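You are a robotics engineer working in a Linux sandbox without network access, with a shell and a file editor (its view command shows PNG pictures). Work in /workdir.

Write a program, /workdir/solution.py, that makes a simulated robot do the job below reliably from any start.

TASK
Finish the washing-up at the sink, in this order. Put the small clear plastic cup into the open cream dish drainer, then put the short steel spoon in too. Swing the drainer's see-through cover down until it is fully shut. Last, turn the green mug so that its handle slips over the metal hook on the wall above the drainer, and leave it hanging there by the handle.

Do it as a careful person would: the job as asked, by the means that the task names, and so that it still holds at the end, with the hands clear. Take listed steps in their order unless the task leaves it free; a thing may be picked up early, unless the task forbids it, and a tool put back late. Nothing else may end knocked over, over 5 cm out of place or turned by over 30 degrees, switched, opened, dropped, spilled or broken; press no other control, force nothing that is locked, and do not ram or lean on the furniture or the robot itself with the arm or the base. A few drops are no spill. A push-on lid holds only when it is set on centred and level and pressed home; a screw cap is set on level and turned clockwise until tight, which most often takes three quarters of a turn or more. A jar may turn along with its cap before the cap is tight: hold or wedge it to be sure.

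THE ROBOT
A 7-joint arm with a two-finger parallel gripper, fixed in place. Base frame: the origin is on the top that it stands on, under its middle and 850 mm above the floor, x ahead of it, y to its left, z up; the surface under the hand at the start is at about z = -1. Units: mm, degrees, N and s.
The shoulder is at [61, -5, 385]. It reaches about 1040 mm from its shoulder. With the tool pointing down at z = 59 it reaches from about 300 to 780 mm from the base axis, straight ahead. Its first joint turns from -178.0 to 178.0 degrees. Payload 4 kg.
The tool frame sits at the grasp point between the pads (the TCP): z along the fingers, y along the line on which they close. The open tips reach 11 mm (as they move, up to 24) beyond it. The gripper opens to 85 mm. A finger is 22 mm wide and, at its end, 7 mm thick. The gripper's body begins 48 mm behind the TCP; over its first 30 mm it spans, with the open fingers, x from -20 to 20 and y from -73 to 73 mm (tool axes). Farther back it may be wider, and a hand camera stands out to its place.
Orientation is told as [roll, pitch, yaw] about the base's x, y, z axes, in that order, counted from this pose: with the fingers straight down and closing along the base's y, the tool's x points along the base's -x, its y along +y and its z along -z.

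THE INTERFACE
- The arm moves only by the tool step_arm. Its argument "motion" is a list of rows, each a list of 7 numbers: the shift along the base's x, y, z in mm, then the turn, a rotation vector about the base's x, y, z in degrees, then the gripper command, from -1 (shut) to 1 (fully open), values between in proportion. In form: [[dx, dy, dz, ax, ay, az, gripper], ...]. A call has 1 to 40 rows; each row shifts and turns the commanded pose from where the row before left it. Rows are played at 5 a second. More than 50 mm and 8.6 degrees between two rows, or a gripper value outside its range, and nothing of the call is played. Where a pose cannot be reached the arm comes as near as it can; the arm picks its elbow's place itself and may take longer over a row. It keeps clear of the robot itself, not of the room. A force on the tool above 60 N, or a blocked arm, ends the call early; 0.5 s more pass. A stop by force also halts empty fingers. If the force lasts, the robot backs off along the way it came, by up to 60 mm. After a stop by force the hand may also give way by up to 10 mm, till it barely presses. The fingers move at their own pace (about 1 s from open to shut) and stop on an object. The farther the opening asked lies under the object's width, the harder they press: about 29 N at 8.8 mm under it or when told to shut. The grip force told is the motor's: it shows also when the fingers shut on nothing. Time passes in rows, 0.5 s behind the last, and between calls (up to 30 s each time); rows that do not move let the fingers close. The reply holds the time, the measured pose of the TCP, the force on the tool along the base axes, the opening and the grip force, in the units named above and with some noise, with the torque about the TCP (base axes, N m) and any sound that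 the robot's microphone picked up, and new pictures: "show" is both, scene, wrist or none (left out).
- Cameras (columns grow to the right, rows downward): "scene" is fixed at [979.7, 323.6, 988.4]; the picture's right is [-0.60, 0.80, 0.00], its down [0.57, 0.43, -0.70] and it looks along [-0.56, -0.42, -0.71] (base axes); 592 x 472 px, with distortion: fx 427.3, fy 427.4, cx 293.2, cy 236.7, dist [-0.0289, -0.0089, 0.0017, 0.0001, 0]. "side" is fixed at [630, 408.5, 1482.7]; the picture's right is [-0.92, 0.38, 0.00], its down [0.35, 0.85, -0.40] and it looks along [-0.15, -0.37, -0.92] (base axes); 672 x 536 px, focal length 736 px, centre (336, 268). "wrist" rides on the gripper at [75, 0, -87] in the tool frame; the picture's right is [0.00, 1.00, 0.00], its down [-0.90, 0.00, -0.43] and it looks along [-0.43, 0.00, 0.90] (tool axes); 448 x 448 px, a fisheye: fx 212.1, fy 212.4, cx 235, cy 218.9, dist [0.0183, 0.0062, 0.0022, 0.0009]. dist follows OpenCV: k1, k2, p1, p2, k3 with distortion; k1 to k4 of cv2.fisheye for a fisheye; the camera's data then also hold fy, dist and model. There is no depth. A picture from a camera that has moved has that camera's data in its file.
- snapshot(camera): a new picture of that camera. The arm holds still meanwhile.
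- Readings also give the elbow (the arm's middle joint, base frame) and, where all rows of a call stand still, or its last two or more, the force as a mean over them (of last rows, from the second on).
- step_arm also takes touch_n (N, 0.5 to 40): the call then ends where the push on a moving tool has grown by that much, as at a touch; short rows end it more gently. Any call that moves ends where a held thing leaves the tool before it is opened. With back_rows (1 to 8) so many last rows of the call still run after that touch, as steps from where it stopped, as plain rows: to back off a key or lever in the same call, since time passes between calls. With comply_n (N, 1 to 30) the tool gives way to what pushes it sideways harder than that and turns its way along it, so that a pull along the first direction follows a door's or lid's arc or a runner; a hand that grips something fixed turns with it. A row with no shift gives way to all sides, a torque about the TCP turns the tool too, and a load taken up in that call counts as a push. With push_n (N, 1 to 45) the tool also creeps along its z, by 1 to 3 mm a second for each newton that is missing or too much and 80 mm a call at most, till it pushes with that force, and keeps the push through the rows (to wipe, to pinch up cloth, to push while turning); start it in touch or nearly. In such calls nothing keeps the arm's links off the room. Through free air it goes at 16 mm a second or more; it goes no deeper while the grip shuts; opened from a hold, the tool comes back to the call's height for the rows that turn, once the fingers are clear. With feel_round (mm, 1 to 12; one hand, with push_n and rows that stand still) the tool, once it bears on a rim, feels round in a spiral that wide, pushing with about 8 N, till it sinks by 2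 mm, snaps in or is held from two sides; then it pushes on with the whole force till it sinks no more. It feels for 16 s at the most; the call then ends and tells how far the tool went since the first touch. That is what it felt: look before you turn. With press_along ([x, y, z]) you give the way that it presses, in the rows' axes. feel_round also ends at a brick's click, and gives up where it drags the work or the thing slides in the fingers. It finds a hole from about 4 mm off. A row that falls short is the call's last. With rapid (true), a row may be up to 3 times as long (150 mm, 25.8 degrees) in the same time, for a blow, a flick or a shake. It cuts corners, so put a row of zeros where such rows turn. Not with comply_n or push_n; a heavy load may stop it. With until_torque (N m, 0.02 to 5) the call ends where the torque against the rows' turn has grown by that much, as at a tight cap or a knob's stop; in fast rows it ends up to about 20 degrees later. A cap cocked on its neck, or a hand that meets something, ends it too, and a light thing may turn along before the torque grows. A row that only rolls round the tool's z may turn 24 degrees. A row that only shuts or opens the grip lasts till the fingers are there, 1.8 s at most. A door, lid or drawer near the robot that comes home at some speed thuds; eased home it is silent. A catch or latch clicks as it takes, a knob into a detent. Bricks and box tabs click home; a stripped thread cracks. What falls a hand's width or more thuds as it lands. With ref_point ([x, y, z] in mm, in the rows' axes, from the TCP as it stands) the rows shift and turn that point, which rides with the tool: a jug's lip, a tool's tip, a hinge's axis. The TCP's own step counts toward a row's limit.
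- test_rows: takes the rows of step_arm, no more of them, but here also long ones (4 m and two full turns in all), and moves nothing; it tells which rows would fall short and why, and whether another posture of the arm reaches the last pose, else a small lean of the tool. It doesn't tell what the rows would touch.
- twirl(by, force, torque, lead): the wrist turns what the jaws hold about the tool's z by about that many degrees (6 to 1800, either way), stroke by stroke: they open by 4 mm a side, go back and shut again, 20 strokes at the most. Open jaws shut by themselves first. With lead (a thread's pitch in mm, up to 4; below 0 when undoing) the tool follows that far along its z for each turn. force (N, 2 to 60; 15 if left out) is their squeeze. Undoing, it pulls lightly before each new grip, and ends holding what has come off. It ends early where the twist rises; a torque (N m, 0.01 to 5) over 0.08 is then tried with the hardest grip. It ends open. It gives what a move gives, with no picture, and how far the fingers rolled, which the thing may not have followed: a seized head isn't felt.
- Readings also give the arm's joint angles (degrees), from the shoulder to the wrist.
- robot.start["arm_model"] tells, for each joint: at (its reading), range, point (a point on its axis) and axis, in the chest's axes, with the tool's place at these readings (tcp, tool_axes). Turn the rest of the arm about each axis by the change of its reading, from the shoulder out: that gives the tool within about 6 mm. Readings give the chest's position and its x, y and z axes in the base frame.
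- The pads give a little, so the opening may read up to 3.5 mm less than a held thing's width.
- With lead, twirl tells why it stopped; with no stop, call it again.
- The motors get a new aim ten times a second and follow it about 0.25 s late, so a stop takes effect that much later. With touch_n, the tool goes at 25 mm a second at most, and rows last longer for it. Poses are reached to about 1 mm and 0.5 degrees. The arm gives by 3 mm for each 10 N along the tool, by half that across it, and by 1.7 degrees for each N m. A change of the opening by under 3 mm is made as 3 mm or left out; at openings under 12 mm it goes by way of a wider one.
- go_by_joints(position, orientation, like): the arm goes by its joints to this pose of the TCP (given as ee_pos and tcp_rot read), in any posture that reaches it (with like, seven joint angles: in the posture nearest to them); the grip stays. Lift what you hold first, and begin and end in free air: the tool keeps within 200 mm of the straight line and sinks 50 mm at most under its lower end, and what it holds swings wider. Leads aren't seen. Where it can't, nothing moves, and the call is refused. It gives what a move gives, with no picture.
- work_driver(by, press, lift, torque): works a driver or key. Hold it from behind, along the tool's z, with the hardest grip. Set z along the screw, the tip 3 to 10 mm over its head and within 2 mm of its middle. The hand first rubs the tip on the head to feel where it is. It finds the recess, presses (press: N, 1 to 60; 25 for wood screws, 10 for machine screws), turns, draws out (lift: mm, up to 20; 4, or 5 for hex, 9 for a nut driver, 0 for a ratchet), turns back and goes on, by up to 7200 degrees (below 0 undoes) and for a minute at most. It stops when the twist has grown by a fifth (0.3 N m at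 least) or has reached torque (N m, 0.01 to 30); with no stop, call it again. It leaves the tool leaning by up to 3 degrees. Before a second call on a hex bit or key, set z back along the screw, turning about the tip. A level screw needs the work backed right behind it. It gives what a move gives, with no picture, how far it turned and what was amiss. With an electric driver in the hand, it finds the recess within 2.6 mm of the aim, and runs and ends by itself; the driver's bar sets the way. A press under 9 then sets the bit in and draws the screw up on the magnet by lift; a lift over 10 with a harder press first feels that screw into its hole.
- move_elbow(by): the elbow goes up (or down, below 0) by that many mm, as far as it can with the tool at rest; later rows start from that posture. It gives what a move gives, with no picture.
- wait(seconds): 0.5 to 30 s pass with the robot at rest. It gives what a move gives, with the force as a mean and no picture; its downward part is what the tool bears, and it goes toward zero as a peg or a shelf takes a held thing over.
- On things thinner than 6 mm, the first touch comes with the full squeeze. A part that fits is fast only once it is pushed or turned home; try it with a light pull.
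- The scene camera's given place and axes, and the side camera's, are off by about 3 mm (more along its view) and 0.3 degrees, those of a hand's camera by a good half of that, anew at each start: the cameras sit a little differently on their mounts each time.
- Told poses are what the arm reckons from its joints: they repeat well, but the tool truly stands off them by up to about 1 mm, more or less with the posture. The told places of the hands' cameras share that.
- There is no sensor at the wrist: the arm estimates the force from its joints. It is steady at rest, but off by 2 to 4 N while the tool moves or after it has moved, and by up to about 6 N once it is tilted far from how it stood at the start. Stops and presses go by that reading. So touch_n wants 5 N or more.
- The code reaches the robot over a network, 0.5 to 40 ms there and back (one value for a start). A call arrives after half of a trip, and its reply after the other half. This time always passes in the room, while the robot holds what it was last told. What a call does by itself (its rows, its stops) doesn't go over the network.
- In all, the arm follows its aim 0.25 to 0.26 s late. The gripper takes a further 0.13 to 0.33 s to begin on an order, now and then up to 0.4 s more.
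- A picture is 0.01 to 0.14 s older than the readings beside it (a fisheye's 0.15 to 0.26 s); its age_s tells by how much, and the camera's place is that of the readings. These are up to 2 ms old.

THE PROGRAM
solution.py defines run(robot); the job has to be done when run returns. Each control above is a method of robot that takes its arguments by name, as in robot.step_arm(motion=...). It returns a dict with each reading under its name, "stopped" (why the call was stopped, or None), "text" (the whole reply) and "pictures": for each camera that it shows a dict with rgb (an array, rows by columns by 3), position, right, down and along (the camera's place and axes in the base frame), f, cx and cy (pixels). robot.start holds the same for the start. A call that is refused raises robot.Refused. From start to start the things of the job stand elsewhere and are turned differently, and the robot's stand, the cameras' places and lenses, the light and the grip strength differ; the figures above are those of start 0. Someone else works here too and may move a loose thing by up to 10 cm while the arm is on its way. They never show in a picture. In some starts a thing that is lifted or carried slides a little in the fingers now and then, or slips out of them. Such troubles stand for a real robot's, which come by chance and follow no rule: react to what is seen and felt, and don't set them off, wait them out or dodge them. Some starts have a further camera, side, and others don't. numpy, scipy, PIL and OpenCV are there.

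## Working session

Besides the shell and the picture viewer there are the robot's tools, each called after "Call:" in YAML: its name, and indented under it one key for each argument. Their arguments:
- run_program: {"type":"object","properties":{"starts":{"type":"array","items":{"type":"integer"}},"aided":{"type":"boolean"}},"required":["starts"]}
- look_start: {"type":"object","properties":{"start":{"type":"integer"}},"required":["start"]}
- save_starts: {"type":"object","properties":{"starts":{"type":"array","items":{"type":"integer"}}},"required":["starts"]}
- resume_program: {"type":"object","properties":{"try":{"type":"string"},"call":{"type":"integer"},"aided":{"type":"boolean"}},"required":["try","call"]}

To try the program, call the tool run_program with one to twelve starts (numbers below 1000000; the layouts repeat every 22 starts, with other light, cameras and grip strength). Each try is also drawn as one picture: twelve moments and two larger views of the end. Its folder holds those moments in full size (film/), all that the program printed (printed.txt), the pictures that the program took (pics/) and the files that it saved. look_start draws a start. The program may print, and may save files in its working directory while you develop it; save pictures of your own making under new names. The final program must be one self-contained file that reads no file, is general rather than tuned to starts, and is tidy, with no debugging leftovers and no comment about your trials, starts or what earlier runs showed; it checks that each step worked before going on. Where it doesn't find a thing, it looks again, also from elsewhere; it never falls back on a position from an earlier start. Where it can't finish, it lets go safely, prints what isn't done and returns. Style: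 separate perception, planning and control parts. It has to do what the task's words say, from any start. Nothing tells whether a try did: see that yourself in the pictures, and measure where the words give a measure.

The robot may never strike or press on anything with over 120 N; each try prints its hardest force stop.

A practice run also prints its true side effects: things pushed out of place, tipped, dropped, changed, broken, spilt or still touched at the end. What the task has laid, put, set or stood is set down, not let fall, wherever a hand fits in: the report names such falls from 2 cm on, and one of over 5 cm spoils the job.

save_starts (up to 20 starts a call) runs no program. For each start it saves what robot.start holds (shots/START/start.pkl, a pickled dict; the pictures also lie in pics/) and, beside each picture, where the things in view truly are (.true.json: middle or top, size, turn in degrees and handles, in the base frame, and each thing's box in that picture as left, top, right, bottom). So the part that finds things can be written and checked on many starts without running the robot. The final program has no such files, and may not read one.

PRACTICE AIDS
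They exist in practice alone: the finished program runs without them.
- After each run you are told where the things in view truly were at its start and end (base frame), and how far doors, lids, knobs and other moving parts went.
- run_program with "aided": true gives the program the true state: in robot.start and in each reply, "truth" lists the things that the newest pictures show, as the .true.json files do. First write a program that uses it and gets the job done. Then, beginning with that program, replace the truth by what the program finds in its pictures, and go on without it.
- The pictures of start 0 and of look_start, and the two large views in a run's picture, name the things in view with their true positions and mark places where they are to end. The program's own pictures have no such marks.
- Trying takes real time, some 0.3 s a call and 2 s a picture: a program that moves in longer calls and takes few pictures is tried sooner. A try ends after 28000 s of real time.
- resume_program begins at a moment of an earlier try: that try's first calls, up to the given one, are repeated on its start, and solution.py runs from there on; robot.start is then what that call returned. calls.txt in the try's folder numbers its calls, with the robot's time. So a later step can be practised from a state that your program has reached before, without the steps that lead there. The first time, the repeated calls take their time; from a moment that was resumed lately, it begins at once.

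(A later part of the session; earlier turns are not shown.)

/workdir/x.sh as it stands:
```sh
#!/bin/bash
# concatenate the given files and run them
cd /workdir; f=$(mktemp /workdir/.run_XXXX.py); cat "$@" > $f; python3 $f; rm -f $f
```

```bash
cd /workdir && cat src/3_planning.py src/3b_plans.py
```

```text
# ======================================================================================
# Planning
# ======================================================================================

class ArmModel:
    """Kinematics of the arm for whole batches of joint angles, and its outline as balls."""

    # (from joint, to joint, part of the way, radius) and (joint, offset along its axis, radius)
    LINK_BALLS = [(1, 3, .2, 58), (1, 3, .35, 50), (1, 3, .5, 48), (1, 3, .65, 50), (1, 3, .82, 58),
                  (3, 5, .2, 56), (3, 5, .35, 46), (3, 5, .5, 41), (3, 5, .65, 40), (3, 5, .82, 48),
                  (5, 6, .3, 48), (5, 6, .55, 40), (5, 6, .8, 40)]
    JOINT_BALLS = [(3, -28, 54), (3, 28, 54), (5, -22, 44), (5, 22, 44)]

    def __init__(self, start):
        model = start["arm_model"]
        chest = shift(start["chest position"])
        chest[:3, :3] = np.transpose(start["chest axes"])
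        self.at = np.array(model["at"])
        self.low, self.high = np.transpose(model["range"])
        self.points = apply(chest, model["point"])
        self.axes = unit(np.array(model["axis"]) @ chest[:3, :3].T)
        x, _, z = np.array(model["tool_axes"])
        self.home = chest @ frame(model["tcp"], z, x)

    def forward(self, joints):
        """Tool poses, joint points and joint axes for joints of shape (n, 7)."""
        count = len(joints)
        spins = np.radians(joints - self.at)[..., None] * self.axes
        turns = Rotation.from_rotvec(spins.reshape(-1, 3)).as_matrix().reshape(count, 7, 3, 3)
        motion = np.tile(np.eye(4), (count, 1, 1))
        points, axes = np.empty((2, count, 7, 3))
        for i in range(7):
            points[:, i] = motion[:, :3, :3] @ self.points[i] + motion[:, :3, 3]
            axes[:, i] = motion[:, :3, :3] @ self.axes[i]
            motion[:, :3, :3] = motion[:, :3, :3] @ turns[:, i]
            motion[:, :3, 3] = points[:, i] - motion[:, :3, :3] @ self.points[i]
        return motion @ self.home, points, axes

    def solve(self, joints, goal, rounds):
        """Least-motion steps towards the goal, as the robot takes them; gives joints and misses."""
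        for done in range(rounds + 1):
            tools, points, axes = self.forward(joints)
            spin = Rotation.from_matrix(goal[:3, :3] @ tools[:, :3, :3].transpose(0, 2, 1)).as_rotvec()
            error = np.hstack([(goal[:3, 3] - tools[:, :3, 3]) / 1000, 0.3 * spin])
            miss = 1000 * np.abs(error).max(1)
            if done == rounds or miss.max() < 0.2:
                return joints, miss
            effect = np.concatenate([np.cross(axes, tools[:, None, :3, 3] - points) / 1000, 0.3 * axes], 2)
            damped = effect.transpose(0, 2, 1) @ effect + 1e-4 * np.eye(6)
            step = (effect @ np.linalg.solve(damped, error[..., None]))[..., 0]
            step *= np.minimum(1, 0.5 / (np.abs(step).max(1, keepdims=True) + 1e-9))
            joints = np.clip(joints + np.degrees(step), self.low, self.high)

    def track(self, joints, poses):
        """Joint paths (n, poses, 7) that follow the poses from these joints, and their worst misses."""
        path, worst = [], np.zeros(len(joints))
        for pose in poses:
            joints, miss = self.solve(joints, pose, 3)
            path.append(joints)
            worst = np.maximum(worst, miss)
        return np.stack(path, 1), worst

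    def slack(self, joints):
        """Degrees left to the nearest joint limit; a stretched elbow counts as one."""
        low = self.low + 10 * (np.arange(7) == 3)
        return np.minimum(joints - low, self.high - joints).min(-1)

    def balls(self, joints, hand):
        """Centres (n, balls, 3) and radii of the arm's balls, followed by those of the hand."""
        tools, points, axes = self.forward(joints)
        centres = [points[:, a] + part * (points[:, b] - points[:, a]) for a, b, part, _ in self.LINK_BALLS]
        centres += [points[:, joint] + offset * axes[:, joint] for joint, offset, _ in self.JOINT_BALLS]
        carried = hand[:, :3] @ tools[:, :3, :3].transpose(0, 2, 1) + tools[:, None, :3, 3]
        radii = [ball[-1] for ball in self.LINK_BALLS + self.JOINT_BALLS]
        return np.concatenate([np.stack(centres, 1), carried], 1), np.r_[radii, hand[:, 3]]


def hand_balls(opening, fingers=True, load=()):
    """The hand as balls (x, y, z, radius) in the tool frame, with those of what it carries."""
    balls = [(0, 0, -135, 40), (0, 0, -105, 40), (-40, 0, -100, 25), (82, 0, -98, 21), (55, 0, -115, 14),
             (58, 0, -155, 22), (0, 0, -66, 22)]
    for side in (-1, 1):
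        balls += [(58, 30 * side, -155, 22), (0, (42 + opening / 9) * side, -70, 22),
                  (0, (opening / 2 + 13) * side, -34 - (FULL_OPENING - opening) / 12, 20)]
        if fingers:
            tip = FINGER_REACH - 13 * (opening / FULL_OPENING) ** 2
            balls += [(0, (opening / 2 + 3) * side, tip - depth, 11) for depth in (8, 28)]
    return np.array(balls + list(load), float)


def box(pose, low, high):
    """A box as (pose of its middle, half sizes)."""
    low, high = np.array(low, float), np.array(high, float)
    return pose @ shift((low + high) / 2), (high - low) / 2


def panels(pose, profile, half_width):
    """Thin boxes along a (y, z) profile that is drawn out along x."""
    boxes = []
    for a, b in zip(profile, profile[1:]):
        run = np.array([0.0, b[0] - a[0], b[1] - a[1]])
        boxes.append(box(pose @ frame((0, *a), run, X), (-half_width, -3, 0), (half_width, 3, np.linalg.norm(run))))
    return boxes


def drainer_boxes(drainer, cover_angle):
    """The tub with its ribs and fixed hood, and the cover unless its angle is None."""
    half, back, front, _ = TUB_RIM
    boxes = [box(drainer, (-half + 20, back + 20, 0), (half - 20, front - 20, TUB_FLOOR_Z)),
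             box(drainer, (-5, -100, 0), (140, 155, 55))]
    boxes += panels(drainer, [(front - 35, 0), (front - 20, TUB_RIM_Z)], half - 25)
    boxes += [box(drainer, (-half + 15, front - 18, TUB_RIM_Z - 14), (half - 15, front + 2, TUB_RIM_Z + 2)),
              box(drainer, (-half, back, 0), (half, back + 35, 210))]
    boxes += panels(drainer, [(back + 10, 200), (-100, 270), (0, 279)], 190)
    for side in (np.eye(4), np.diag([-1.0, 1, 1, 1])):
        boxes += [box(drainer @ side, (half - 32, back, 0), (half - 16, front - 25, TUB_RIM_Z)),
                  box(drainer @ side, (half - 18, back, TUB_RIM_Z - 14), (half + 2, front - 15, TUB_RIM_Z + 2)),
                  box(drainer @ side, (182, back + 10, TUB_RIM_Z), (191, 3, 275))]
        if cover_angle is not None:
            cover = drainer @ cover_pose(cover_angle) @ side
            boxes += [box(cover, (182, 0, 128), (192, 150, 270)), box(cover, (182, 150, 128), (192, 210, 215))]
    if cover_angle is not None:
        cover = drainer @ cover_pose(cover_angle)
        boxes += panels(cover, COVER_PROFILE, 192)
        boxes.append(box(cover, TAB - np.divide(TAB_SIZE, 2), TAB + np.divide(TAB_SIZE, 2)))
    return boxes


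def kitchen_boxes(wall):
    """Counter, wall, hook and tap around a frame that lies on the counter under the hook's foot."""
    return [box(np.eye(4), (-2000, -2000, -100), (2000, 2000, COUNTER_Z)),
            box(wall, (-2000, -200, 0), (2000, 0, 2000)),
            box(wall, (-4, 0, 482), (4, 46, 520)),
            box(wall, (285, 12, 0), (345, 102, 262)),
            box(wall, (305, 72, 200), (365, 224, 268))]


def stand_boxes():
    """The robot's own plate, first link and camera mast."""
    base = np.eye(4)
    return [box(base, (-95, -132, 0), (122, 215, 102)), box(base, (15, -45, 0), (105, 45, 300)),
            box(base, (-80, 145, 0), (-30, 195, 1000))]


class Space:
    """Boxes that the robot has to keep clear of."""

    def __init__(self, boxes):
        self.inverse = np.array([invert(pose) for pose, _ in boxes], np.float32)
        self.half = np.array([half for _, half in boxes], np.float32)

    def gaps(self, centres, radii):
        """Distance from each ball to the nearest box."""
        flat = np.ascontiguousarray(centres.reshape(-1, 3).T, np.float32)
        nearest = np.full(flat.shape[1], np.inf, np.float32)
        for inverse, half in zip(self.inverse, self.half):
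            outside = np.abs(inverse[:3, :3] @ flat + inverse[:3, 3:]) - half[:, None]
            np.maximum(outside, 0, out=outside)
            np.minimum(nearest, np.einsum("ij,ij->j", outside, outside), out=nearest)
        return np.sqrt(nearest).reshape(centres.shape[:-1]) - radii


@dataclass
class Plan:
    """A stretch of tool poses, with the grip (the tool in the thing's frame) and the thing's goal."""

    poses: list
    penalty: float = 0.0
    grip: np.ndarray = None
    goal: object = None
    score: float = 0.0
    joints: np.ndarray = None
    end: np.ndarray = None


class Planner:
    """Picks postures for stretches of tool motion, and finds joint paths between postures."""

    TRAVEL_WEIGHTS = np.array([1.0, 1.0, 0.7, 0.7, 0.45, 0.45, 0.25])
    TRAVEL_GAP = 35.0

    def __init__(self, model):
        self.model = model
        self.random = np.random.default_rng(0)

    def gaps(self, joints, space, hand):
        """Clearance of the arm and of the hand, for joints of any leading shape."""
        centres, radii = self.model.balls(joints.reshape(-1, 7), hand)
        gaps = space.gaps(centres, radii)
        shape = joints.shape[:-1]
        return gaps[:, :-len(hand)].min(1).reshape(shape), gaps[:, -len(hand):].min(1).reshape(shape)

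    @classmethod
    def travel(cls, a, b):
        return np.linalg.norm((a - b) * cls.TRAVEL_WEIGHTS, axis=-1)

    def postures(self, pose, joints, count=80):
        """A spread of joint angles that put the tool at this pose."""
        seeds = self.random.uniform(self.model.low, self.model.high, (count, 7)) * [.6, .6, .7, .8, .9, .8, .9]
        seeds[:count // 4] = joints + self.random.normal(0, 25, (count // 4, 7))
        seeds[0] = joints
        found, miss = self.model.solve(np.clip(seeds, self.model.low, self.model.high), pose, 30)
        return found[miss < 0.5]

    def rate(self, starts, poses, space, hand):
        """How well the tool can follow the poses from each posture (below 0 it cannot), and the last postures."""
        paths, miss = self.model.track(starts, subdivide(poses[:1] + poses, 25, 6))
        arm_gap, hand_gap = (gap.min(1) for gap in self.gaps(paths, space, hand))
        slack = self.model.slack(paths).min(1)
        wrist_bend = np.abs(paths[..., 5]).min(1)
        jump = np.abs(np.diff(paths, axis=1, prepend=paths[:, :1])).max((1, 2))
        score = (100 + np.minimum(arm_gap, 30) + np.minimum(arm_gap, 60) + 2 * np.minimum(hand_gap, 20)
                 + 2 * np.minimum(slack, 15) + 1.5 * np.minimum(wrist_bend, 30) - np.maximum(jump - 12, 0))
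        fault = np.minimum.reduce([arm_gap - 15, hand_gap, slack - 2, wrist_bend - 10, 1.5 - miss, 30 - jump])
        return np.where(fault < 0, fault, score), paths[:, -1]

    def rank(self, plans, joints, space, hand, wanted=8, effort=0.15):
        """Some of the best plans that the arm can follow, best first, each with its score and first posture."""
        hopes = []
        for plan in plans:
            poses = np.array(plan.poses)
            poses = np.concatenate([poses, (poses[1:] + poses[:-1]) / 2])
            centres = hand[:, :3] @ poses[:, :3, :3].transpose(0, 2, 1) + poses[:, None, :3, 3]
            gap = space.gaps(centres, hand[:, 3]).min()
            if gap > 0:
                hopes.append((2 * min(gap, 20) - plan.penalty + self.random.uniform(0, 1), plan))
        found = []
        for _, plan in sorted(hopes, key=lambda hope: -hope[0]):
            starts = self.postures(plan.poses[0], joints)
            if not len(starts):
                continue
            rating, ends = self.rate(starts, plan.poses, space, hand)
            if rating.max() > 0:
                score = np.where(rating > 0, rating - plan.penalty - effort * self.travel(starts, joints), -np.inf)
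                found.append(replace(plan, score=score.max(), joints=starts[score.argmax()], end=ends[score.argmax()]))
            if len(found) == wanted:
                break
        return sorted(found, key=lambda plan: -plan.score)

    def choose(self, plans, joints, space, hand, wanted=8, effort=0.15):
        found = self.rank(plans, joints, space, hand, wanted, effort)
        if not found:
            raise Trouble("no clear way for the arm was found")
        return found[0]

    def choose_with_sequel(self, plans, joints, space, hand, sequels, effort):
        """The plan that scores best together with the best of the plans that can follow it."""
        pairs = [(plan, sequel) for plan in self.rank(plans, joints, space, hand, 14)
                 for sequel in self.rank(sequels(plan), plan.end, space, hand, 2, effort)[:1]]
        if not pairs:
            raise Trouble("no clear way for the arm was found")
        return max(pairs, key=lambda pair: pair[0].score + pair[1].score)[0]

    def route(self, start, goal, space, hand):
        """Joint waypoints from start to goal that keep clear (two trees grown until they meet)."""
        ends = np.array([start, goal])
        end_gaps = np.minimum(*self.gaps(ends, space, hand))

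        def free_part(a, b):
            """How much of each straight piece from a to b is clear."""
            count = int(np.clip(self.travel(a, b).max() / 1.5, 4, 90))
            parts = np.arange(1, count + 1) / count
            joints = a[:, None] + parts[:, None] * (b - a)[:, None]
            near_ends = end_gaps - 2 + 0.8 * self.travel(joints[..., None, :], ends)
            clear = np.minimum(*self.gaps(joints, space, hand)) >= np.minimum(self.TRAVEL_GAP, near_ends.min(-1))
            return np.cumprod(clear, 1).sum(1) / count

        if free_part(ends[:1], ends[1:])[0] == 1:
            return [start, goal]
        return self.shorten(self.connect(ends, free_part), free_part)

    def connect(self, ends, free_part):
        trees = [[[end]] for end in ends]
        for _ in range(60):
            for tree, end in zip(trees, ends):
                tips = np.array([branch[-1] for branch in tree])
                spread = self.random.uniform(3, 35, (40, 1)) / self.TRAVEL_WEIGHTS ** 0.5
                aims = tips[self.random.integers(len(tips), size=40)] + spread * self.random.normal(size=(40, 7))
                aims = np.clip(aims, self.model.low + 4, self.model.high - 4)
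                nearest = self.travel(aims[:, None], tips).argmin(1)
                for index, aim, part in zip(nearest, aims, free_part(tips[nearest], aims)):
                    if part > 0.3:
                        tree.append(tree[index] + [tips[index] + part * (aim - tips[index])])
            first, second = (self.random.integers(len(tree), size=40) for tree in trees)
            second[:15] = 0
            a, b = (np.array([tree[i][-1] for i in picks]) for tree, picks in zip(trees, (first, second)))
            joined = [trees[0][i] + trees[1][k][::-1] for i, k, part in zip(first, second, free_part(a, b)) if part == 1]
            if joined:
                return min(joined, key=self.length)
        raise Trouble("no clear path for the arm was found")

    def length(self, path):
        return self.travel(np.array(path[1:]), np.array(path[:-1])).sum() + 8 * len(path)

    def shorten(self, path, free_part):
        """Drops waypoints and draws the others in, as long as the path stays clear."""
        for _ in range(4):
            index = 1
            while index < len(path) - 1:
                before, here, after = path[index - 1:index + 2]
                if free_part(before[None], after[None])[0] == 1:
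                    del path[index]
                    continue
                line = before + self.random.uniform(0, 1, (16, 1)) * (after - before)
                tries = here + self.random.uniform(0, 1, (16, 7)) * self.random.uniform(0.2, 1, (16, 1)) * (line - here)
                befores, afters = np.tile(before, (16, 1)), np.tile(after, (16, 1))
                clear = np.minimum(free_part(befores, tries), free_part(tries, afters)) == 1
                path[index] = min([here, *tries[clear]], key=lambda via: self.length([before, via, after]))
                index += 1
        return path


HOVER = 75.0
MUG_BALLS = [(0, 0, 22, 45), (0, 0, 56, 45), (60, 0, 28, 15), (60, 0, 57, 15)]


def raised(pose, height):
    return shift(0, 0, height) @ pose


def backed(pose, length):
    return pose @ shift(0, 0, -length)


def carried_balls(grip, balls):
    """Balls of a held thing, from its own frame into the tool's."""
    balls = np.array(balls, float)
    balls[:, :3] = apply(invert(grip), balls[:, :3])
    return balls.tolist()


def rim_grip(radius, height, azimuth, side, lean=0.0, tilt=0.0):
    """The tool pose, in a vessel's frame, that pinches its wall with one finger inside."""
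    spot = np.array([radius, 0.0, height])
    return turn(Z, azimuth) @ turn(X, tilt, spot - 8 * Z) @ turn(Y, lean, spot) @ frame(spot, -Z, side * Y)


def view_pose(eye, target, up, pitch=20.0):
    """The tool pose that puts the camera at eye, with the target well above the fingers in its picture."""
    return frame(eye, np.subtract(target, eye), up) @ turn(Y, -pitch) @ invert(CAMERA_IN_TOOL)


def views_from_above(target, height):
    """Plans for looking down on a spot, from straight above or else from nearer the robot or higher up."""
    inwards = -unit(target * [1, 1, 0])
    return [Plan([view_pose(target + (height + rise) * Z + offset * inwards, target, heading(yaw))], 0.4 * (offset + rise))
            for offset, rise in ((0, 0), (60, 0), (0, 80), (120, 80)) for yaw in range(0, 360, 45)]


def views_from(eye, target):
    """Plans for looking at a target from this eye, with the hand rolled any way."""
    level = frame(eye, np.subtract(target, eye), Z)
    return [Plan([view_pose(eye, target, (level @ turn(Z, roll))[:3, 0])]) for roll in range(0, 360, 45)]


def way_into_drainer(drainer, pick, grip, spot):
    """Poses of the tool that carry a thing from its place over the drainer's front to high above a spot."""
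    height = TUB_RIM_Z + 26
    start = invert(drainer) @ pick
    yaws = bearing(start[:3, 0]) + np.array([0.2, 0.85]) * wrap(bearing(spot[:3, 0]) - bearing(start[:3, 0]))
    stops = [raised(start, height - start[2, 3]),
             standing(start[0, 3], max(start[1, 3], 250), height, yaws[0]),
             standing(spot[0, 3] + 20, max(spot[1, 3], 200), height, yaws[1]),
             raised(spot, height - spot[2, 3])]
    return [drainer @ stop @ grip for stop in stops]


def lowering_plans(drainer, grip, spot):
    """The plan for going from there down to just above the spot."""
    return [Plan([drainer @ raised(spot, height) @ grip for height in (TUB_RIM_Z + 26 - spot[2, 3], 12)])]


def cup_plans(drainer, cup):
    """Plans for taking the cup by its wall and standing it in the drainer."""
    plans = []
    own_yaw = bearing((invert(drainer) @ cup)[:3, 0])
    for yaw, side, tilt, final in itertools.product(range(0, 360, 30), (1, -1), (0, -15, 15), (60, 90, 120)):
        grip = rim_grip(CUP_TOP_R - 1, CUP_HEIGHT - 5, yaw - own_yaw, side, 8, tilt)
        spot = standing(-108, 36, TUB_FLOOR_Z, own_yaw + final - yaw)
        if abs(wrap(yaw - final)) <= 150:
            poses = [backed(cup @ grip, HOVER), cup @ grip] + way_into_drainer(drainer, cup, grip, spot)
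            plans.append(Plan(poses, abs(tilt) * 2 + abs(wrap(yaw - final)) * 0.1, grip, spot))
    return plans


def spoon_plans(drainer, spoon):
    """Plans for taking the spoon by its neck and laying it beside the cup."""
    plans = []
    spots = [(-88, 122, 25), (-88, 122, 0), (-75, 118, 35), (-52, 105, 80)]
    for side, tilt, (rank, (x, y, yaw)), flip in itertools.product((1, -1), (0, -20, 20), enumerate(spots), (0, 180)):
        grip = turn(Y, tilt, (3, 0, 0)) @ frame((3, 0, FINGER_REACH), -Z, side * X)
        spot = standing(x, y, TUB_FLOOR_Z, yaw + flip)
        poses = [backed(spoon @ grip, HOVER + 25), raised(spoon @ grip, 14)]
        plans.append(Plan(poses + way_into_drainer(drainer, spoon, grip, spot), abs(tilt) * 2 + rank * 5, grip, spot))
    return plans


def cover_arc(drainer, grip, angle):
    """Poses of the tool that lead the tab from this angle to just above its seat."""
    return [drainer @ cover_pose(a) @ grip for a in np.linspace(angle, 4, int(angle / 6) + 2)]


def cover_plans(drainer, angle):
    plans = []
    for skew, side in itertools.product((0, 15, 30, 45, -15), (1, -1)):
        grip = turn(Z, skew, TAB) @ frame(TAB + 21 * Y, -Y, side * X)
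        arc = cover_arc(drainer, grip, angle)
        plans.append(Plan([backed(arc[0], 60)] + arc + [backed(arc[-1], 60)], abs(skew) * 0.3, grip))
    return plans


def mug_plans(mug):
    """Plans for pinching the mug's rim anywhere but at the handle, and lifting it a little."""
    plans = []
    for azimuth, side, tilt in itertools.product(range(60, 301, 15), (1, -1), (0, -10, 10, -20, 20, -30, 30)):
        grip = rim_grip(MUG_R - 2, MUG_HEIGHT - 6, azimuth, side, 0, tilt)
        penalty = 0.6 * abs(tilt) + 0.2 * max(azimuth - 195, 75 - azimuth, 0)
        plans.append(Plan([backed(mug @ grip, HOVER), mug @ grip, raised(mug @ grip, 60)], penalty, grip))
    return plans


def mug_on_hook(hook, out, height, along, swing, skew, pitch):
    """The mug lying mouth towards the robot, with a point of its handle's outer bar at (out, height).

    At swing 0 the handle points at the wall, at swing 90 it points up.
    """
    attitude = turn(Z, -skew) @ turn(Y, pitch) @ turn(X, -swing) @ frame((0, 0, 0), -X, -Y)
    return hook @ shift(0, out, height) @ attitude @ shift(-67, 0, -along)


def hanging_plans(hook, grip):
    """Plans that bring the handle before the hook, over it and down on it, turn the mug down and draw back."""
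    stages = [(85, 545, 45, 0), (27, 535, 45, 0), (27, 497, 45, 0)]
    stages += [(25, 495, 45 + swing / 10, swing) for swing in (15, 30, 45, 60)]
    plans = []
    for skew, pitch, penalty in ((20, 28, 0), (22, 35, 5), (25, 42, 12)):
        poses = [mug_on_hook(hook, *stage, skew, pitch) @ grip for stage in stages]
        plans.append(Plan(poses + [backed(poses[-1], 70)], penalty, grip, (skew, pitch)))
    return plans
```

```bash
cd /workdir && cat src/4_control.py dev/flow1.py dev/spy.py mk.sh P.sh
```

```text
# ======================================================================================
# Control
# ======================================================================================

TOOL_DOWN = np.diag([-1.0, 1.0, -1.0])


class Arm:
    """Turns poses and joint paths into calls of the robot, and keeps its latest readings."""

    def __init__(self, robot):
        self.robot = robot
        self.model = ArmModel(robot.start)
        self.reply = robot.start
        self.aim = self.pose
        self.asked_opening = FULL_OPENING

    @property
    def pose(self):
        pose = shift(self.reply["ee_pos"])
        pose[:3, :3] = Rotation.from_euler("xyz", self.reply["tcp_rot"], degrees=True).as_matrix() @ TOOL_DOWN
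        return pose

    @property
    def joints(self):
        return np.array(self.reply["joint angles"], float)

    @property
    def opening(self):
        return self.reply["gripper_width"]

    @property
    def force(self):
        return np.array(self.reply["wrist_force"], float)

    def play(self, poses, **options):
        """One row for each pose; gives the reason if the robot stopped early."""
        grip = 2 * self.asked_opening / FULL_OPENING - 1
        for first in range(0, len(poses), 40):
            batch = poses[first:first + 40]
            rows = [[*map(float, np.hstack(difference(a, b))), grip] for a, b in zip([self.aim] + batch, batch)]
            self.reply = self.robot.step_arm(motion=rows, **options)
            if self.reply["stopped"]:
                self.aim = self.pose
                return self.reply["stopped"]
            self.aim = batch[-1]
        return None

    def move(self, poses, speed=150, turn_speed=35, **options):
        """Goes straight from pose to pose, setting off and arriving gently."""
        rows = subdivide([self.aim] + list(poses), speed / 5, turn_speed / 5)
        if len(rows) > 2 and "touch_n" not in options:
            halves = [subdivide([a, b], *(np.array(distance(a, b)) / 1.9 + 1e-6))
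                      for a, b in ((self.aim, rows[0]), (rows[-2], rows[-1]))]
            rows = halves[0] + rows[1:-1] + halves[1]
        return self.play(rows, **options)

    def grip(self, opening):
        self.asked_opening = opening
        return self.play([self.aim])

    def hop(self, joints):
        """Goes by the joints to this posture, or to one next to it if the robot refuses."""
        for nearby in joints + np.outer([0, 0.04, 0.08, 0.15], self.joints - joints):
            pose = self.model.forward(nearby[None])[0][0]
            angles = Rotation.from_matrix(pose[:3, :3] @ TOOL_DOWN).as_euler("xyz", degrees=True)
            try:
                self.reply = self.robot.go_by_joints(position=pose[:3, 3].tolist(), orientation=angles.tolist(),
                                                     like=nearby.tolist())
            except self.robot.Refused:
                continue
            self.aim = self.pose if self.reply["stopped"] else pose
            return self.reply["stopped"]
        return self.move(self.model.forward(np.linspace(self.joints, joints, 8)[1:])[0])

    def follow(self, route):
        """Goes along straight pieces between the joint waypoints."""
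        for a, b in zip(route, route[1:]):
            for joints in np.linspace(a, b, int(np.ceil(Planner.travel(a, b) / 45)) + 1)[1:]:
                stop = self.hop(joints)
                if stop:
                    return stop
        return None

    def rest(self, seconds=0.5):
        self.reply = self.robot.wait(seconds=seconds)

    def picture(self, camera="wrist"):
        return self.robot.snapshot(camera=camera)["pictures"][camera]


class Job:
    def __init__(s,robot):
        s.robot=robot; s.arm=Arm(robot); s.planner=Planner(s.arm.model); s.T={}
        s.note(robot.start['truth']); s.D0=s.drainer; s.wall=s.D0@shift(72,-175,0); s.angle=112; s.things={}
    def note(s,truth):
        for t in truth or []: s.T[t['name']]=t
    @property
    def drainer(s):
        c=s.T['drainer cover']; return standing(c['pivot'][0],c['pivot'][1],0,bearing(c['axis']))
    def pose(s,name):
        t=s.T[{'cup':'clear plastic cup','spoon':'short steel spoon','mug':'enamel mug'}[name]]; c=np.array(t['centre'],float)
        print('   truth',name,apply(invert(s.drainer),c),t['yaw'],t['tilt'])
        if t['tilt']>25: raise Lost(name+' lying')
        if name=='cup': return standing(c[0],c[1],c[2]-41,0)
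        if name=='spoon': return standing(c[0],c[1],c[2]-4,t['yaw']+90)
        return standing(*(c-15.5*heading(t['yaw'])-39*Z),t['yaw'])
    def look(s,tag,*cams):
        s.arm.rest(); s.robot.tag=tag
        for cam in ('wrist',)+cams:
            try: s.note(s.robot.snapshot(camera=cam)['truth'])
            except s.robot.Refused: pass
    def space(s,without=(),cover=True):
        b=drainer_boxes(s.drainer,s.angle if cover else None)+kitchen_boxes(s.wall)+stand_boxes()
        for k,p in s.things.items():
            if k not in without and k!='spoon': b.append(box(p,(-35,-35,0),(70 if k=='mug' else 35,35,82)))
        return Space(b)
    def must(s,stop):
        if stop: raise Trouble(stop)
    def goto(s,q,load=(),without=()):
        s.must(s.arm.follow(s.planner.route(s.arm.joints,q,s.space(without),hand_balls(s.arm.opening,load=load))))
    def view(s,plans,tag,*cams):
        s.goto(s.planner.choose(plans,s.arm.joints,s.space(),hand_balls(s.arm.opening),5).joints); s.look(tag,*cams)
    def approach(s,name,plans,opening,choose=None):
        for _ in range(4):
            p=s.pose(name); s.things[name]=p
            plan=(choose or s.planner.choose)(plans(p),s.arm.joints,s.space([name]),hand_balls(opening))
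            print('plan',name,round(plan.score),plan.penalty,plan.joints)
            s.goto(plan.joints); s.look(name+'hover'); p2=s.pose(name); s.things[name]=p2
            d=distance(p,p2)
            if d[0]<12 and d[1]<10: return p2,plan
            print('MOVED',name,d)
        raise Trouble('moves')
    def stow(s,name,plans,opening):
        A=s.arm; A.grip(opening)
        p,plan=s.approach(name,lambda p:plans(s.drainer,p),opening,lambda *a:s.planner.choose_with_sequel(*a,lambda plan:lowering_plans(s.drainer,plan.grip,plan.goal),0.6)); pick=p@plan.grip
        A.move([backed(pick,45)],80)
        if name=='cup': s.must(A.move([pick],25,touch_n=6))
        else:
            s.must(A.move([raised(pick,10)],25,touch_n=6)); A.move([raised(pick,-8)],15,touch_n=5); A.move([raised(A.pose,2.5)],15)
        A.grip(0)
        if A.opening<3: s.look(name+'missed','scene'); raise Trouble('missed')
        way=way_into_drainer(s.drainer,p,plan.grip,plan.goal)
        s.must(A.move(way[:1],100)); s.look(name+'lifted'); s.must(A.move(way[1:])); print('  end err',A.joints-plan.end)
        low=s.planner.choose(lowering_plans(s.drainer,plan.grip,plan.goal),A.joints,s.space([name]),hand_balls(opening),1,0.6); print('  low',low.score,low.joints-A.joints,low.joints)
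        if Planner.travel(low.joints,A.joints)>3: s.goto(low.joints,without=[name])
        s.must(A.move(low.poses[1:],100)); print('  end err',A.joints-low.end,s.planner.gaps(A.joints,s.space([name]),hand_balls(opening))); s.look(name+'over')
        A.move([raised(low.poses[-1],-22)],15,touch_n=5); print('  down',(A.pose[:3,3]-low.poses[-1][:3,3]))
        A.grip(A.opening+(22 if name=='cup' else 9)); A.move([backed(A.aim,HOVER if name=='cup' else 130)],100); s.look(name+'left','scene','side')
        s.things.pop(name,0); s.things[name]=s.pose(name)
    def cup(s):
        s.view(views_from_above(apply(s.drainer,(200,280,3)),270),'survey','scene','side'); s.things['mug']=s.pose('mug')
        s.stow('cup',cup_plans,36)
    def spoon(s): s.stow('spoon',spoon_plans,32)
    def cover(s):
        A=s.arm; A.grip(35); D=s.drainer
        s.view(views_from(apply(D,(-30,270,420)),apply(D,(0,40,280))),'drainer','scene','side'); D=s.drainer
        plan=s.planner.choose(cover_plans(D,s.angle),A.joints,s.space(cover=False),hand_balls(30,False),10); print('plan cover',plan.score,plan.penalty,plan.joints)
        s.goto(plan.joints); s.look('tabhover'); s.must(A.move(plan.poses[1:2],25,touch_n=6)); A.grip(0)
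        s.must(A.move(plan.poses[2:-1],100,25)); A.grip(16); seat=A.aim[2,3]-21
        for _ in range(4):
            A.move([raised(A.aim,seat-A.aim[2,3])],10,touch_n=5); s.note(s.robot.snapshot(camera='wrist')['truth']); print('  ease',A.pose[2,3]-seat,s.T['drainer cover']['now'])
            if A.pose[2,3]<seat+5: break
            A.move([raised(A.pose,2),shift(4*D[:3,1]+2*Z)@A.pose],20)
        A.move([raised(A.pose,2)],20); A.move([backed(A.aim,60)],60)
        s.angle=0; s.look('tableft','scene','side'); A.grip(34)
        s.view(views_from(apply(D,(0,330,270)),apply(D,(0,222,133))),'shut')
    def mug(s):
        A=s.arm; W=s.wall
        s.view(views_from(apply(W,(-130,130,560)),apply(W,(0,20,520))),'hook1','scene','side')
        s.view(views_from(apply(W,(-10,170,540)),apply(W,(0,20,520))),'hook2')
        s.view(views_from_above(s.things['mug'][:3,3]+[0,0,0],290),'mugview','scene','side')
        p,plan=s.approach('mug',mug_plans,34,lambda *a:s.planner.choose_with_sequel(*a,lambda plan:hanging_plans(W,plan.grip),0.2)); pick=p@plan.grip
        A.move([backed(pick,45)],80); s.must(A.move([pick],25,touch_n=6)); A.grip(0)
        if A.opening<3: s.look('mugmissed','scene'); raise Trouble('missed')
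        s.look('muggrip'); s.must(A.move([raised(pick,60)],80)); s.look('muglifted')
        hang=s.planner.choose(hanging_plans(W,plan.grip),A.joints,s.space(['mug']),hand_balls(24),3,0.2); print('hang',hang.score,hang.goal,hang.joints,'grip',plan.grip[:3,3],plan.grip[:3,2])
        s.goto(hang.joints,carried_balls(plan.grip,MUG_BALLS),['mug']); s.look('prehang','scene','side'); w=hang.poses
        t=s.T['enamel mug']; print('in hand err',apply(invert(A.pose),t['centre'])-apply(invert(plan.grip),(15.5,0,39)))
        s.must(A.move([w[1]],50)); s.look('above'); s.must(A.move([w[2]],20,touch_n=6))
        p0=A.pose; print('pull',bool(A.move([shift(24*W[:3,1])@w[2]],12,touch_n=5)),(invert(W)@A.pose)[:3,3]-(invert(W)@p0)[:3,3]); s.must(A.move([w[2]],25)); s.look('in')
        print('swing',A.move(w[3:-1],40,15,touch_n=10)); s.look('swung'); A.grip(28); A.move([backed(A.aim,70)],40); A.rest(1); s.look('hung','scene','side')
class Lost(Exception): pass
def run(robot):
    robot=Spy(robot,False); J=Job(robot)
    try:
        for step in (J.cup,J.spoon,J.cover,J.mug):
            for k in range(3):
                try: step(); break
                except Lost as e: print('LOST',e); break
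                except Trouble as e:
                    print('TROUBLE',step.__name__,e,J.arm.pose[:3,3],J.arm.opening); J.look('trouble','scene','side'); J.arm.rest(2); J.look('trouble2','scene','side')
                    J.arm.grip(36); J.arm.move([backed(J.arm.aim,50)],60)
    except Lost as e: print('LOST',e)
    finally: robot.save()
import pickle
np.set_printoptions(precision=1,suppress=True,linewidth=200)
class Spy:
    """logs every call"""
    def __init__(s,robot,verbose=True):
        s._r=robot; s.start=robot.start; s.Refused=robot.Refused; s.log=[]; s.n=0; s.last=robot.start; s.tag=''; s.verbose=verbose
    def __getattr__(s,name):
        f=getattr(s._r,name)
        def g(**kw):
            s.n+=1
            try: r=f(**kw)
            except s.Refused as e:
                print('#',s.n,name,'REFUSED',e); raise
            if name=='snapshot':
                s.log.append(dict(n=s.n,tag=s.tag,cam=kw['camera'],pic=r['pictures'][kw['camera']],ee=s.last['ee_pos'],rot=s.last['tcp_rot'],q=s.last['joint angles'],w=s.last['gripper_width'],truth=r.get('truth')))
                if s.verbose: print('#',s.n,'snap',kw['camera'],s.tag,'->',len(s.log)-1)
            elif 'ee_pos' in r:
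                s.last=r
                known=('time_s','ee_pos','tcp_rot','wrist_f','wrist_t','gripper_w','grasp_f','joint','elbow','chest','stops so','hardest press','mean force')
                extra=[l for l in r['text'].split('\n') if not l.startswith(known)]
                extra=[e for e in extra if 'as much as was asked' not in e or s.verbose]
                if s.verbose or extra: print('#',s.n,name[:5],len(kw.get('motion',())),'t',r['time_s'],r['ee_pos'],'F',r['wrist_force'],'w',r['gripper_width'],r['grasp_force'],'q',np.round(r['joint angles']).astype(int).tolist(),('like err',np.abs(np.array(kw['like'])-r['joint angles']).max().round(1)) if 'like' in kw else '',[e[:70] for e in extra])
            return r
        return g
    def save(s): pickle.dump(s.log,open('log.pkl','wb'))
def truth_drainer(truth):
    T={t['name']:t for t in truth}; c=T['drainer cover']
    return standing(c['pivot'][0],c['pivot'][1],0,bearing(c['axis'])),T
def room(D,ang,extra=()):
    return Space(drainer_boxes(D,ang)+kitchen_boxes(D@shift(72,-183,0))+stand_boxes()+list(extra))
cat src/0_common.py src/1_shapes.py src/3_planning.py src/3b_plans.py src/4_control.py dev/spy.py dev/exp.py dev/model.py $1 | python3 -c "
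import sys,re
s=sys.stdin.read(); a=s.index('def rim_grip(radius,height,lean,side)'); b=s.index('def viewpoint'); print(s[:a]+s[b:])" > solution.py
#!/bin/bash
cd /workdir; ./x.sh src/0_common.py src/1_shapes.py src/2*.py src/3_planning.py src/3b_plans.py dev/data.py "$@"
```

```bash
cd /workdir && cat dev/data.py x.sh mt.py mont.py tr.py dev/p22.py; ls runs; ls dev; ls runs/$(ls runs | tail -1)
```

```text
import pickle,glob,time,util
np.set_printoptions(precision=1,suppress=True,linewidth=220)
NAMES={'cup':'clear plastic cup','spoon':'short steel spoon','mug':'enamel mug','cover':'drainer cover'}
def logs(pattern,cam=None,tags=None):
    for f in sorted(glob.glob(f'/workdir/runs/{pattern}/log.pkl')):
        L=pickle.load(open(f,'rb')); run=f.split('/')[-2]; st=int(run.split('start')[1]); T={}
        for k,l in enumerate(L):
            for t in l.get('truth') or []: T[t['name']]=t
            if (cam is None or l['cam']==cam) and (tags is None or l['tag'] in tags):
                e=dict(l); e['T']=dict(T); e['live']={t['name'] for t in l.get('truth') or []}; e['id']=f'{run}:{k}:{l["tag"]}'; e['start']=st
                p=shift(l['ee']); p[:3,:3]=Rotation.from_euler('xyz',l['rot'],degrees=True).as_matrix()@np.diag([-1.,1,-1]); e['tool']=p
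                yield e
def truthD(T):
    c=T['drainer cover']; return standing(c['pivot'][0],c['pivot'][1],0,bearing(c['axis']))
def crop(pic,P,half,size=400,stretch=True):
    uv=util.project(pic,np.asarray(P,float)); s=size/(2*half)
    M=np.array([[s,0,size/2-s*uv[0]],[0,s,size/2-s*uv[1]]]); im=cv2.warpAffine(np.ascontiguousarray(pic['rgb'][...,::-1]),M,(size,size),flags=cv2.INTER_CUBIC)
    if stretch:
        lo,hi=np.percentile(im,[3,97]); im=np.clip((im.astype(float)-lo)/(hi-lo+1)*235+10,0,255).astype(np.uint8)
    return im,M
def dots(im,M,pic,P,col=(0,0,255),r=1):
    for uv in util.project(pic,np.reshape(P,(-1,3))):
        q=M@np.r_[uv,1]
        if np.all(np.abs(q)<5000): cv2.circle(im,(int(round(q[0])),int(round(q[1]))),r,col,-1)
def label(im,text,y=14): cv2.putText(im,text,(3,y),0,0.45,(0,255,255),1); return im
def sheet(ims,cols,name='a'):
    ims=list(ims)
    while len(ims)%cols: ims.append(np.zeros_like(ims[0]))
    cv2.imwrite(f'/workdir/view/{name}.png',np.vstack([np.hstack(ims[i:i+cols]) for i in range(0,len(ims),cols)]))
def mkview(e):
    hb=hand_balls(e['w']); hb[:,:3]=apply(e['tool'],hb[:,:3]); return View(e['pic'],hb)
def startviews(i):
    s,T=util.load(i); m=ArmModel(s); c,r=m.balls(np.array([s['joint angles']],float),hand_balls(85)); B=np.column_stack([c[0],r])
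    return {k:View(p,B) for k,p in s['pictures'].items()},T,s
def perr(D,p):
    d=invert(D)@p; return np.r_[d[:3,3],bearing(d[:3,0])]
def tspoon(e):
    t=e['T'][NAMES['spoon']]; c=t['centre']; return standing(c[0],c[1],c[2]-4,t['yaw']+90)
def tmug(e):
    t=e['T'][NAMES['mug']]; c=np.array(t['centre'],float); return standing(*(c-15.5*heading(t['yaw'])-39*Z),t['yaw'])
#!/bin/bash
# concatenate the given files and run them
cd /workdir; f=$(mktemp /workdir/.run_XXXX.py); cat "$@" > $f; python3 $f; rm -f $f
import sys,pickle,cv2,numpy as np,glob
# usage: mt.py runglob cols scale cam tag...
cols=int(sys.argv[2]); sc=float(sys.argv[3]); cam=sys.argv[4]; ims=[]
for tag in sys.argv[5:]:
  for f in sorted(glob.glob(f'/workdir/runs/{sys.argv[1]}/log.pkl')):
    L=pickle.load(open(f,'rb'))
    for k,l in enumerate(L):
        if l['tag']==tag and l['cam']==cam:
            im=l['pic']['rgb'][...,::-1]; n=int(448*sc); h,w=im.shape[:2]; m=min(h,w); im=im[(h-m)//2:(h+m)//2,(w-m)//2:(w+m)//2]
            im=cv2.resize(im,(n,n),interpolation=cv2.INTER_CUBIC); cv2.putText(im,f"{f.split('/')[-2]} {k} {tag}",(5,15),0,0.5,(0,0,255),1); ims.append(im); break
while len(ims)%cols: ims.append(np.zeros_like(ims[0]))
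cv2.imwrite('/workdir/view/a.png',np.vstack([np.hstack(ims[i:i+cols]) for i in range(0,len(ims),cols)]))
import sys,pickle,cv2,numpy as np
run=sys.argv[1]; cols=int(sys.argv[2]); sc=float(sys.argv[3]); L=pickle.load(open(f'/workdir/runs/{run}/log.pkl','rb'))
if len(sys.argv)<5: print([(i,l['cam'],l['tag']) for i,l in enumerate(L)]); sys.exit()
ims=[]
for k in sys.argv[4:]:
    l=L[int(k)]; im=l['pic']['rgb'][...,::-1]; n=int(448*sc)
    h,w=im.shape[:2]; m=min(h,w); im=im[(h-m)//2:(h+m)//2,(w-m)//2:(w+m)//2]
    im=cv2.resize(im,(n,n),interpolation=cv2.INTER_CUBIC); cv2.putText(im,f"{k} {l['tag']}",(5,20),0,0.6,(0,0,255),2); ims.append(im)
while len(ims)%cols: ims.append(np.zeros_like(ims[0]))
cv2.imwrite('/workdir/view/a.png',np.vstack([np.hstack(ims[i:i+cols]) for i in range(0,len(ims),cols)]))
import sys,pickle
L=pickle.load(open(f'/workdir/runs/{sys.argv[1]}/log.pkl','rb')); last={}
for i,l in enumerate(L):
    out=[]
    for t in l['truth'] or []:
        v=(t.get('pivot') or t.get('centre') or t.get('top'),t.get('yaw'),t.get('tilt'),t.get('now'))
        if t['name'] in ('clear plastic cup','dish drainer','short steel spoon','drainer cover','enamel mug') and last.get(t['name'])!=v:
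            out.append(f"{t['name'].split()[-1]} {[x for x in v if x is not None]}"); last[t['name']]=v
    if out: print(i,'#',l['n'],l['tag'],'; '.join(out))
import sys
for name,tags in (('cup',('survey','cuphover','cupleft','trouble')),('spoon',('survey','spoonhover','spoonleft','trouble')),('mug',('survey','mugview','mughover'))):
  for e in logs('01[23]_start*','wrist',tags):
    if e['id'].startswith('012_start0') and name!='cup': continue
    t=e['T'].get(NAMES[name]); v=mkview(e); D=truthD(e['T']); out=f"{name} {e['id']:27s} tilt {t['tilt']:3d} {'live' if NAMES[name] in e['live'] else '----'}"
    for rest in KINDS[name].rests:
        t0=time.time(); f=find_thing(v,D,name,[rest])
        if f is None: out+=' | none'; continue
        c=apply(f.pose,dict(cup=(0,0,40.5),spoon=(0,0,4),mug=(15.5,0,39))[name]); d=np.linalg.norm(c-t['centre'])
        out+=f" | {rest[:7]} {f.score:.2f} d {d:3.0f} {'' if d<10 else apply(invert(D),f.place[:3,3]).round().astype(int)} {time.time()-t0:.1f}s"
    print(out)
003_start0
004_start0
005_start1
006_start2
007_start2
008_start2
009_start2
010_start2
011_start2
012_start0
012_start1
013_start0
013_start2
013_start3
013_start4
013_start5
013_start6
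014_start2
015_start0
016_start0
base.py
common_test.py
data.py
e1.py
e2.py
e3.py
e4.py
e5.py
e6.py
e7.py
e8.py
e9.py
exp.py
flow1.py
kin.py
m1.py
model.py
models.py
p1.py
p10.py
p11.py
p12.py
p13.py
p14.py
p15.py
p16.py
p17.py
p18.py
p19.py
p2.py
p20.py
p21.py
p22.py
p3.py
p4.py
p5.py
p6.py
p7.py
p8.py
p9.py
perc_v0.py
spy.py
t1.py
t2.py
t3.py
t4.py
t5.py
t6.py
t7.py
t8.py
t9.py
calls.txt
film
film.png
log.pkl
pics
printed.txt
solution.py
```

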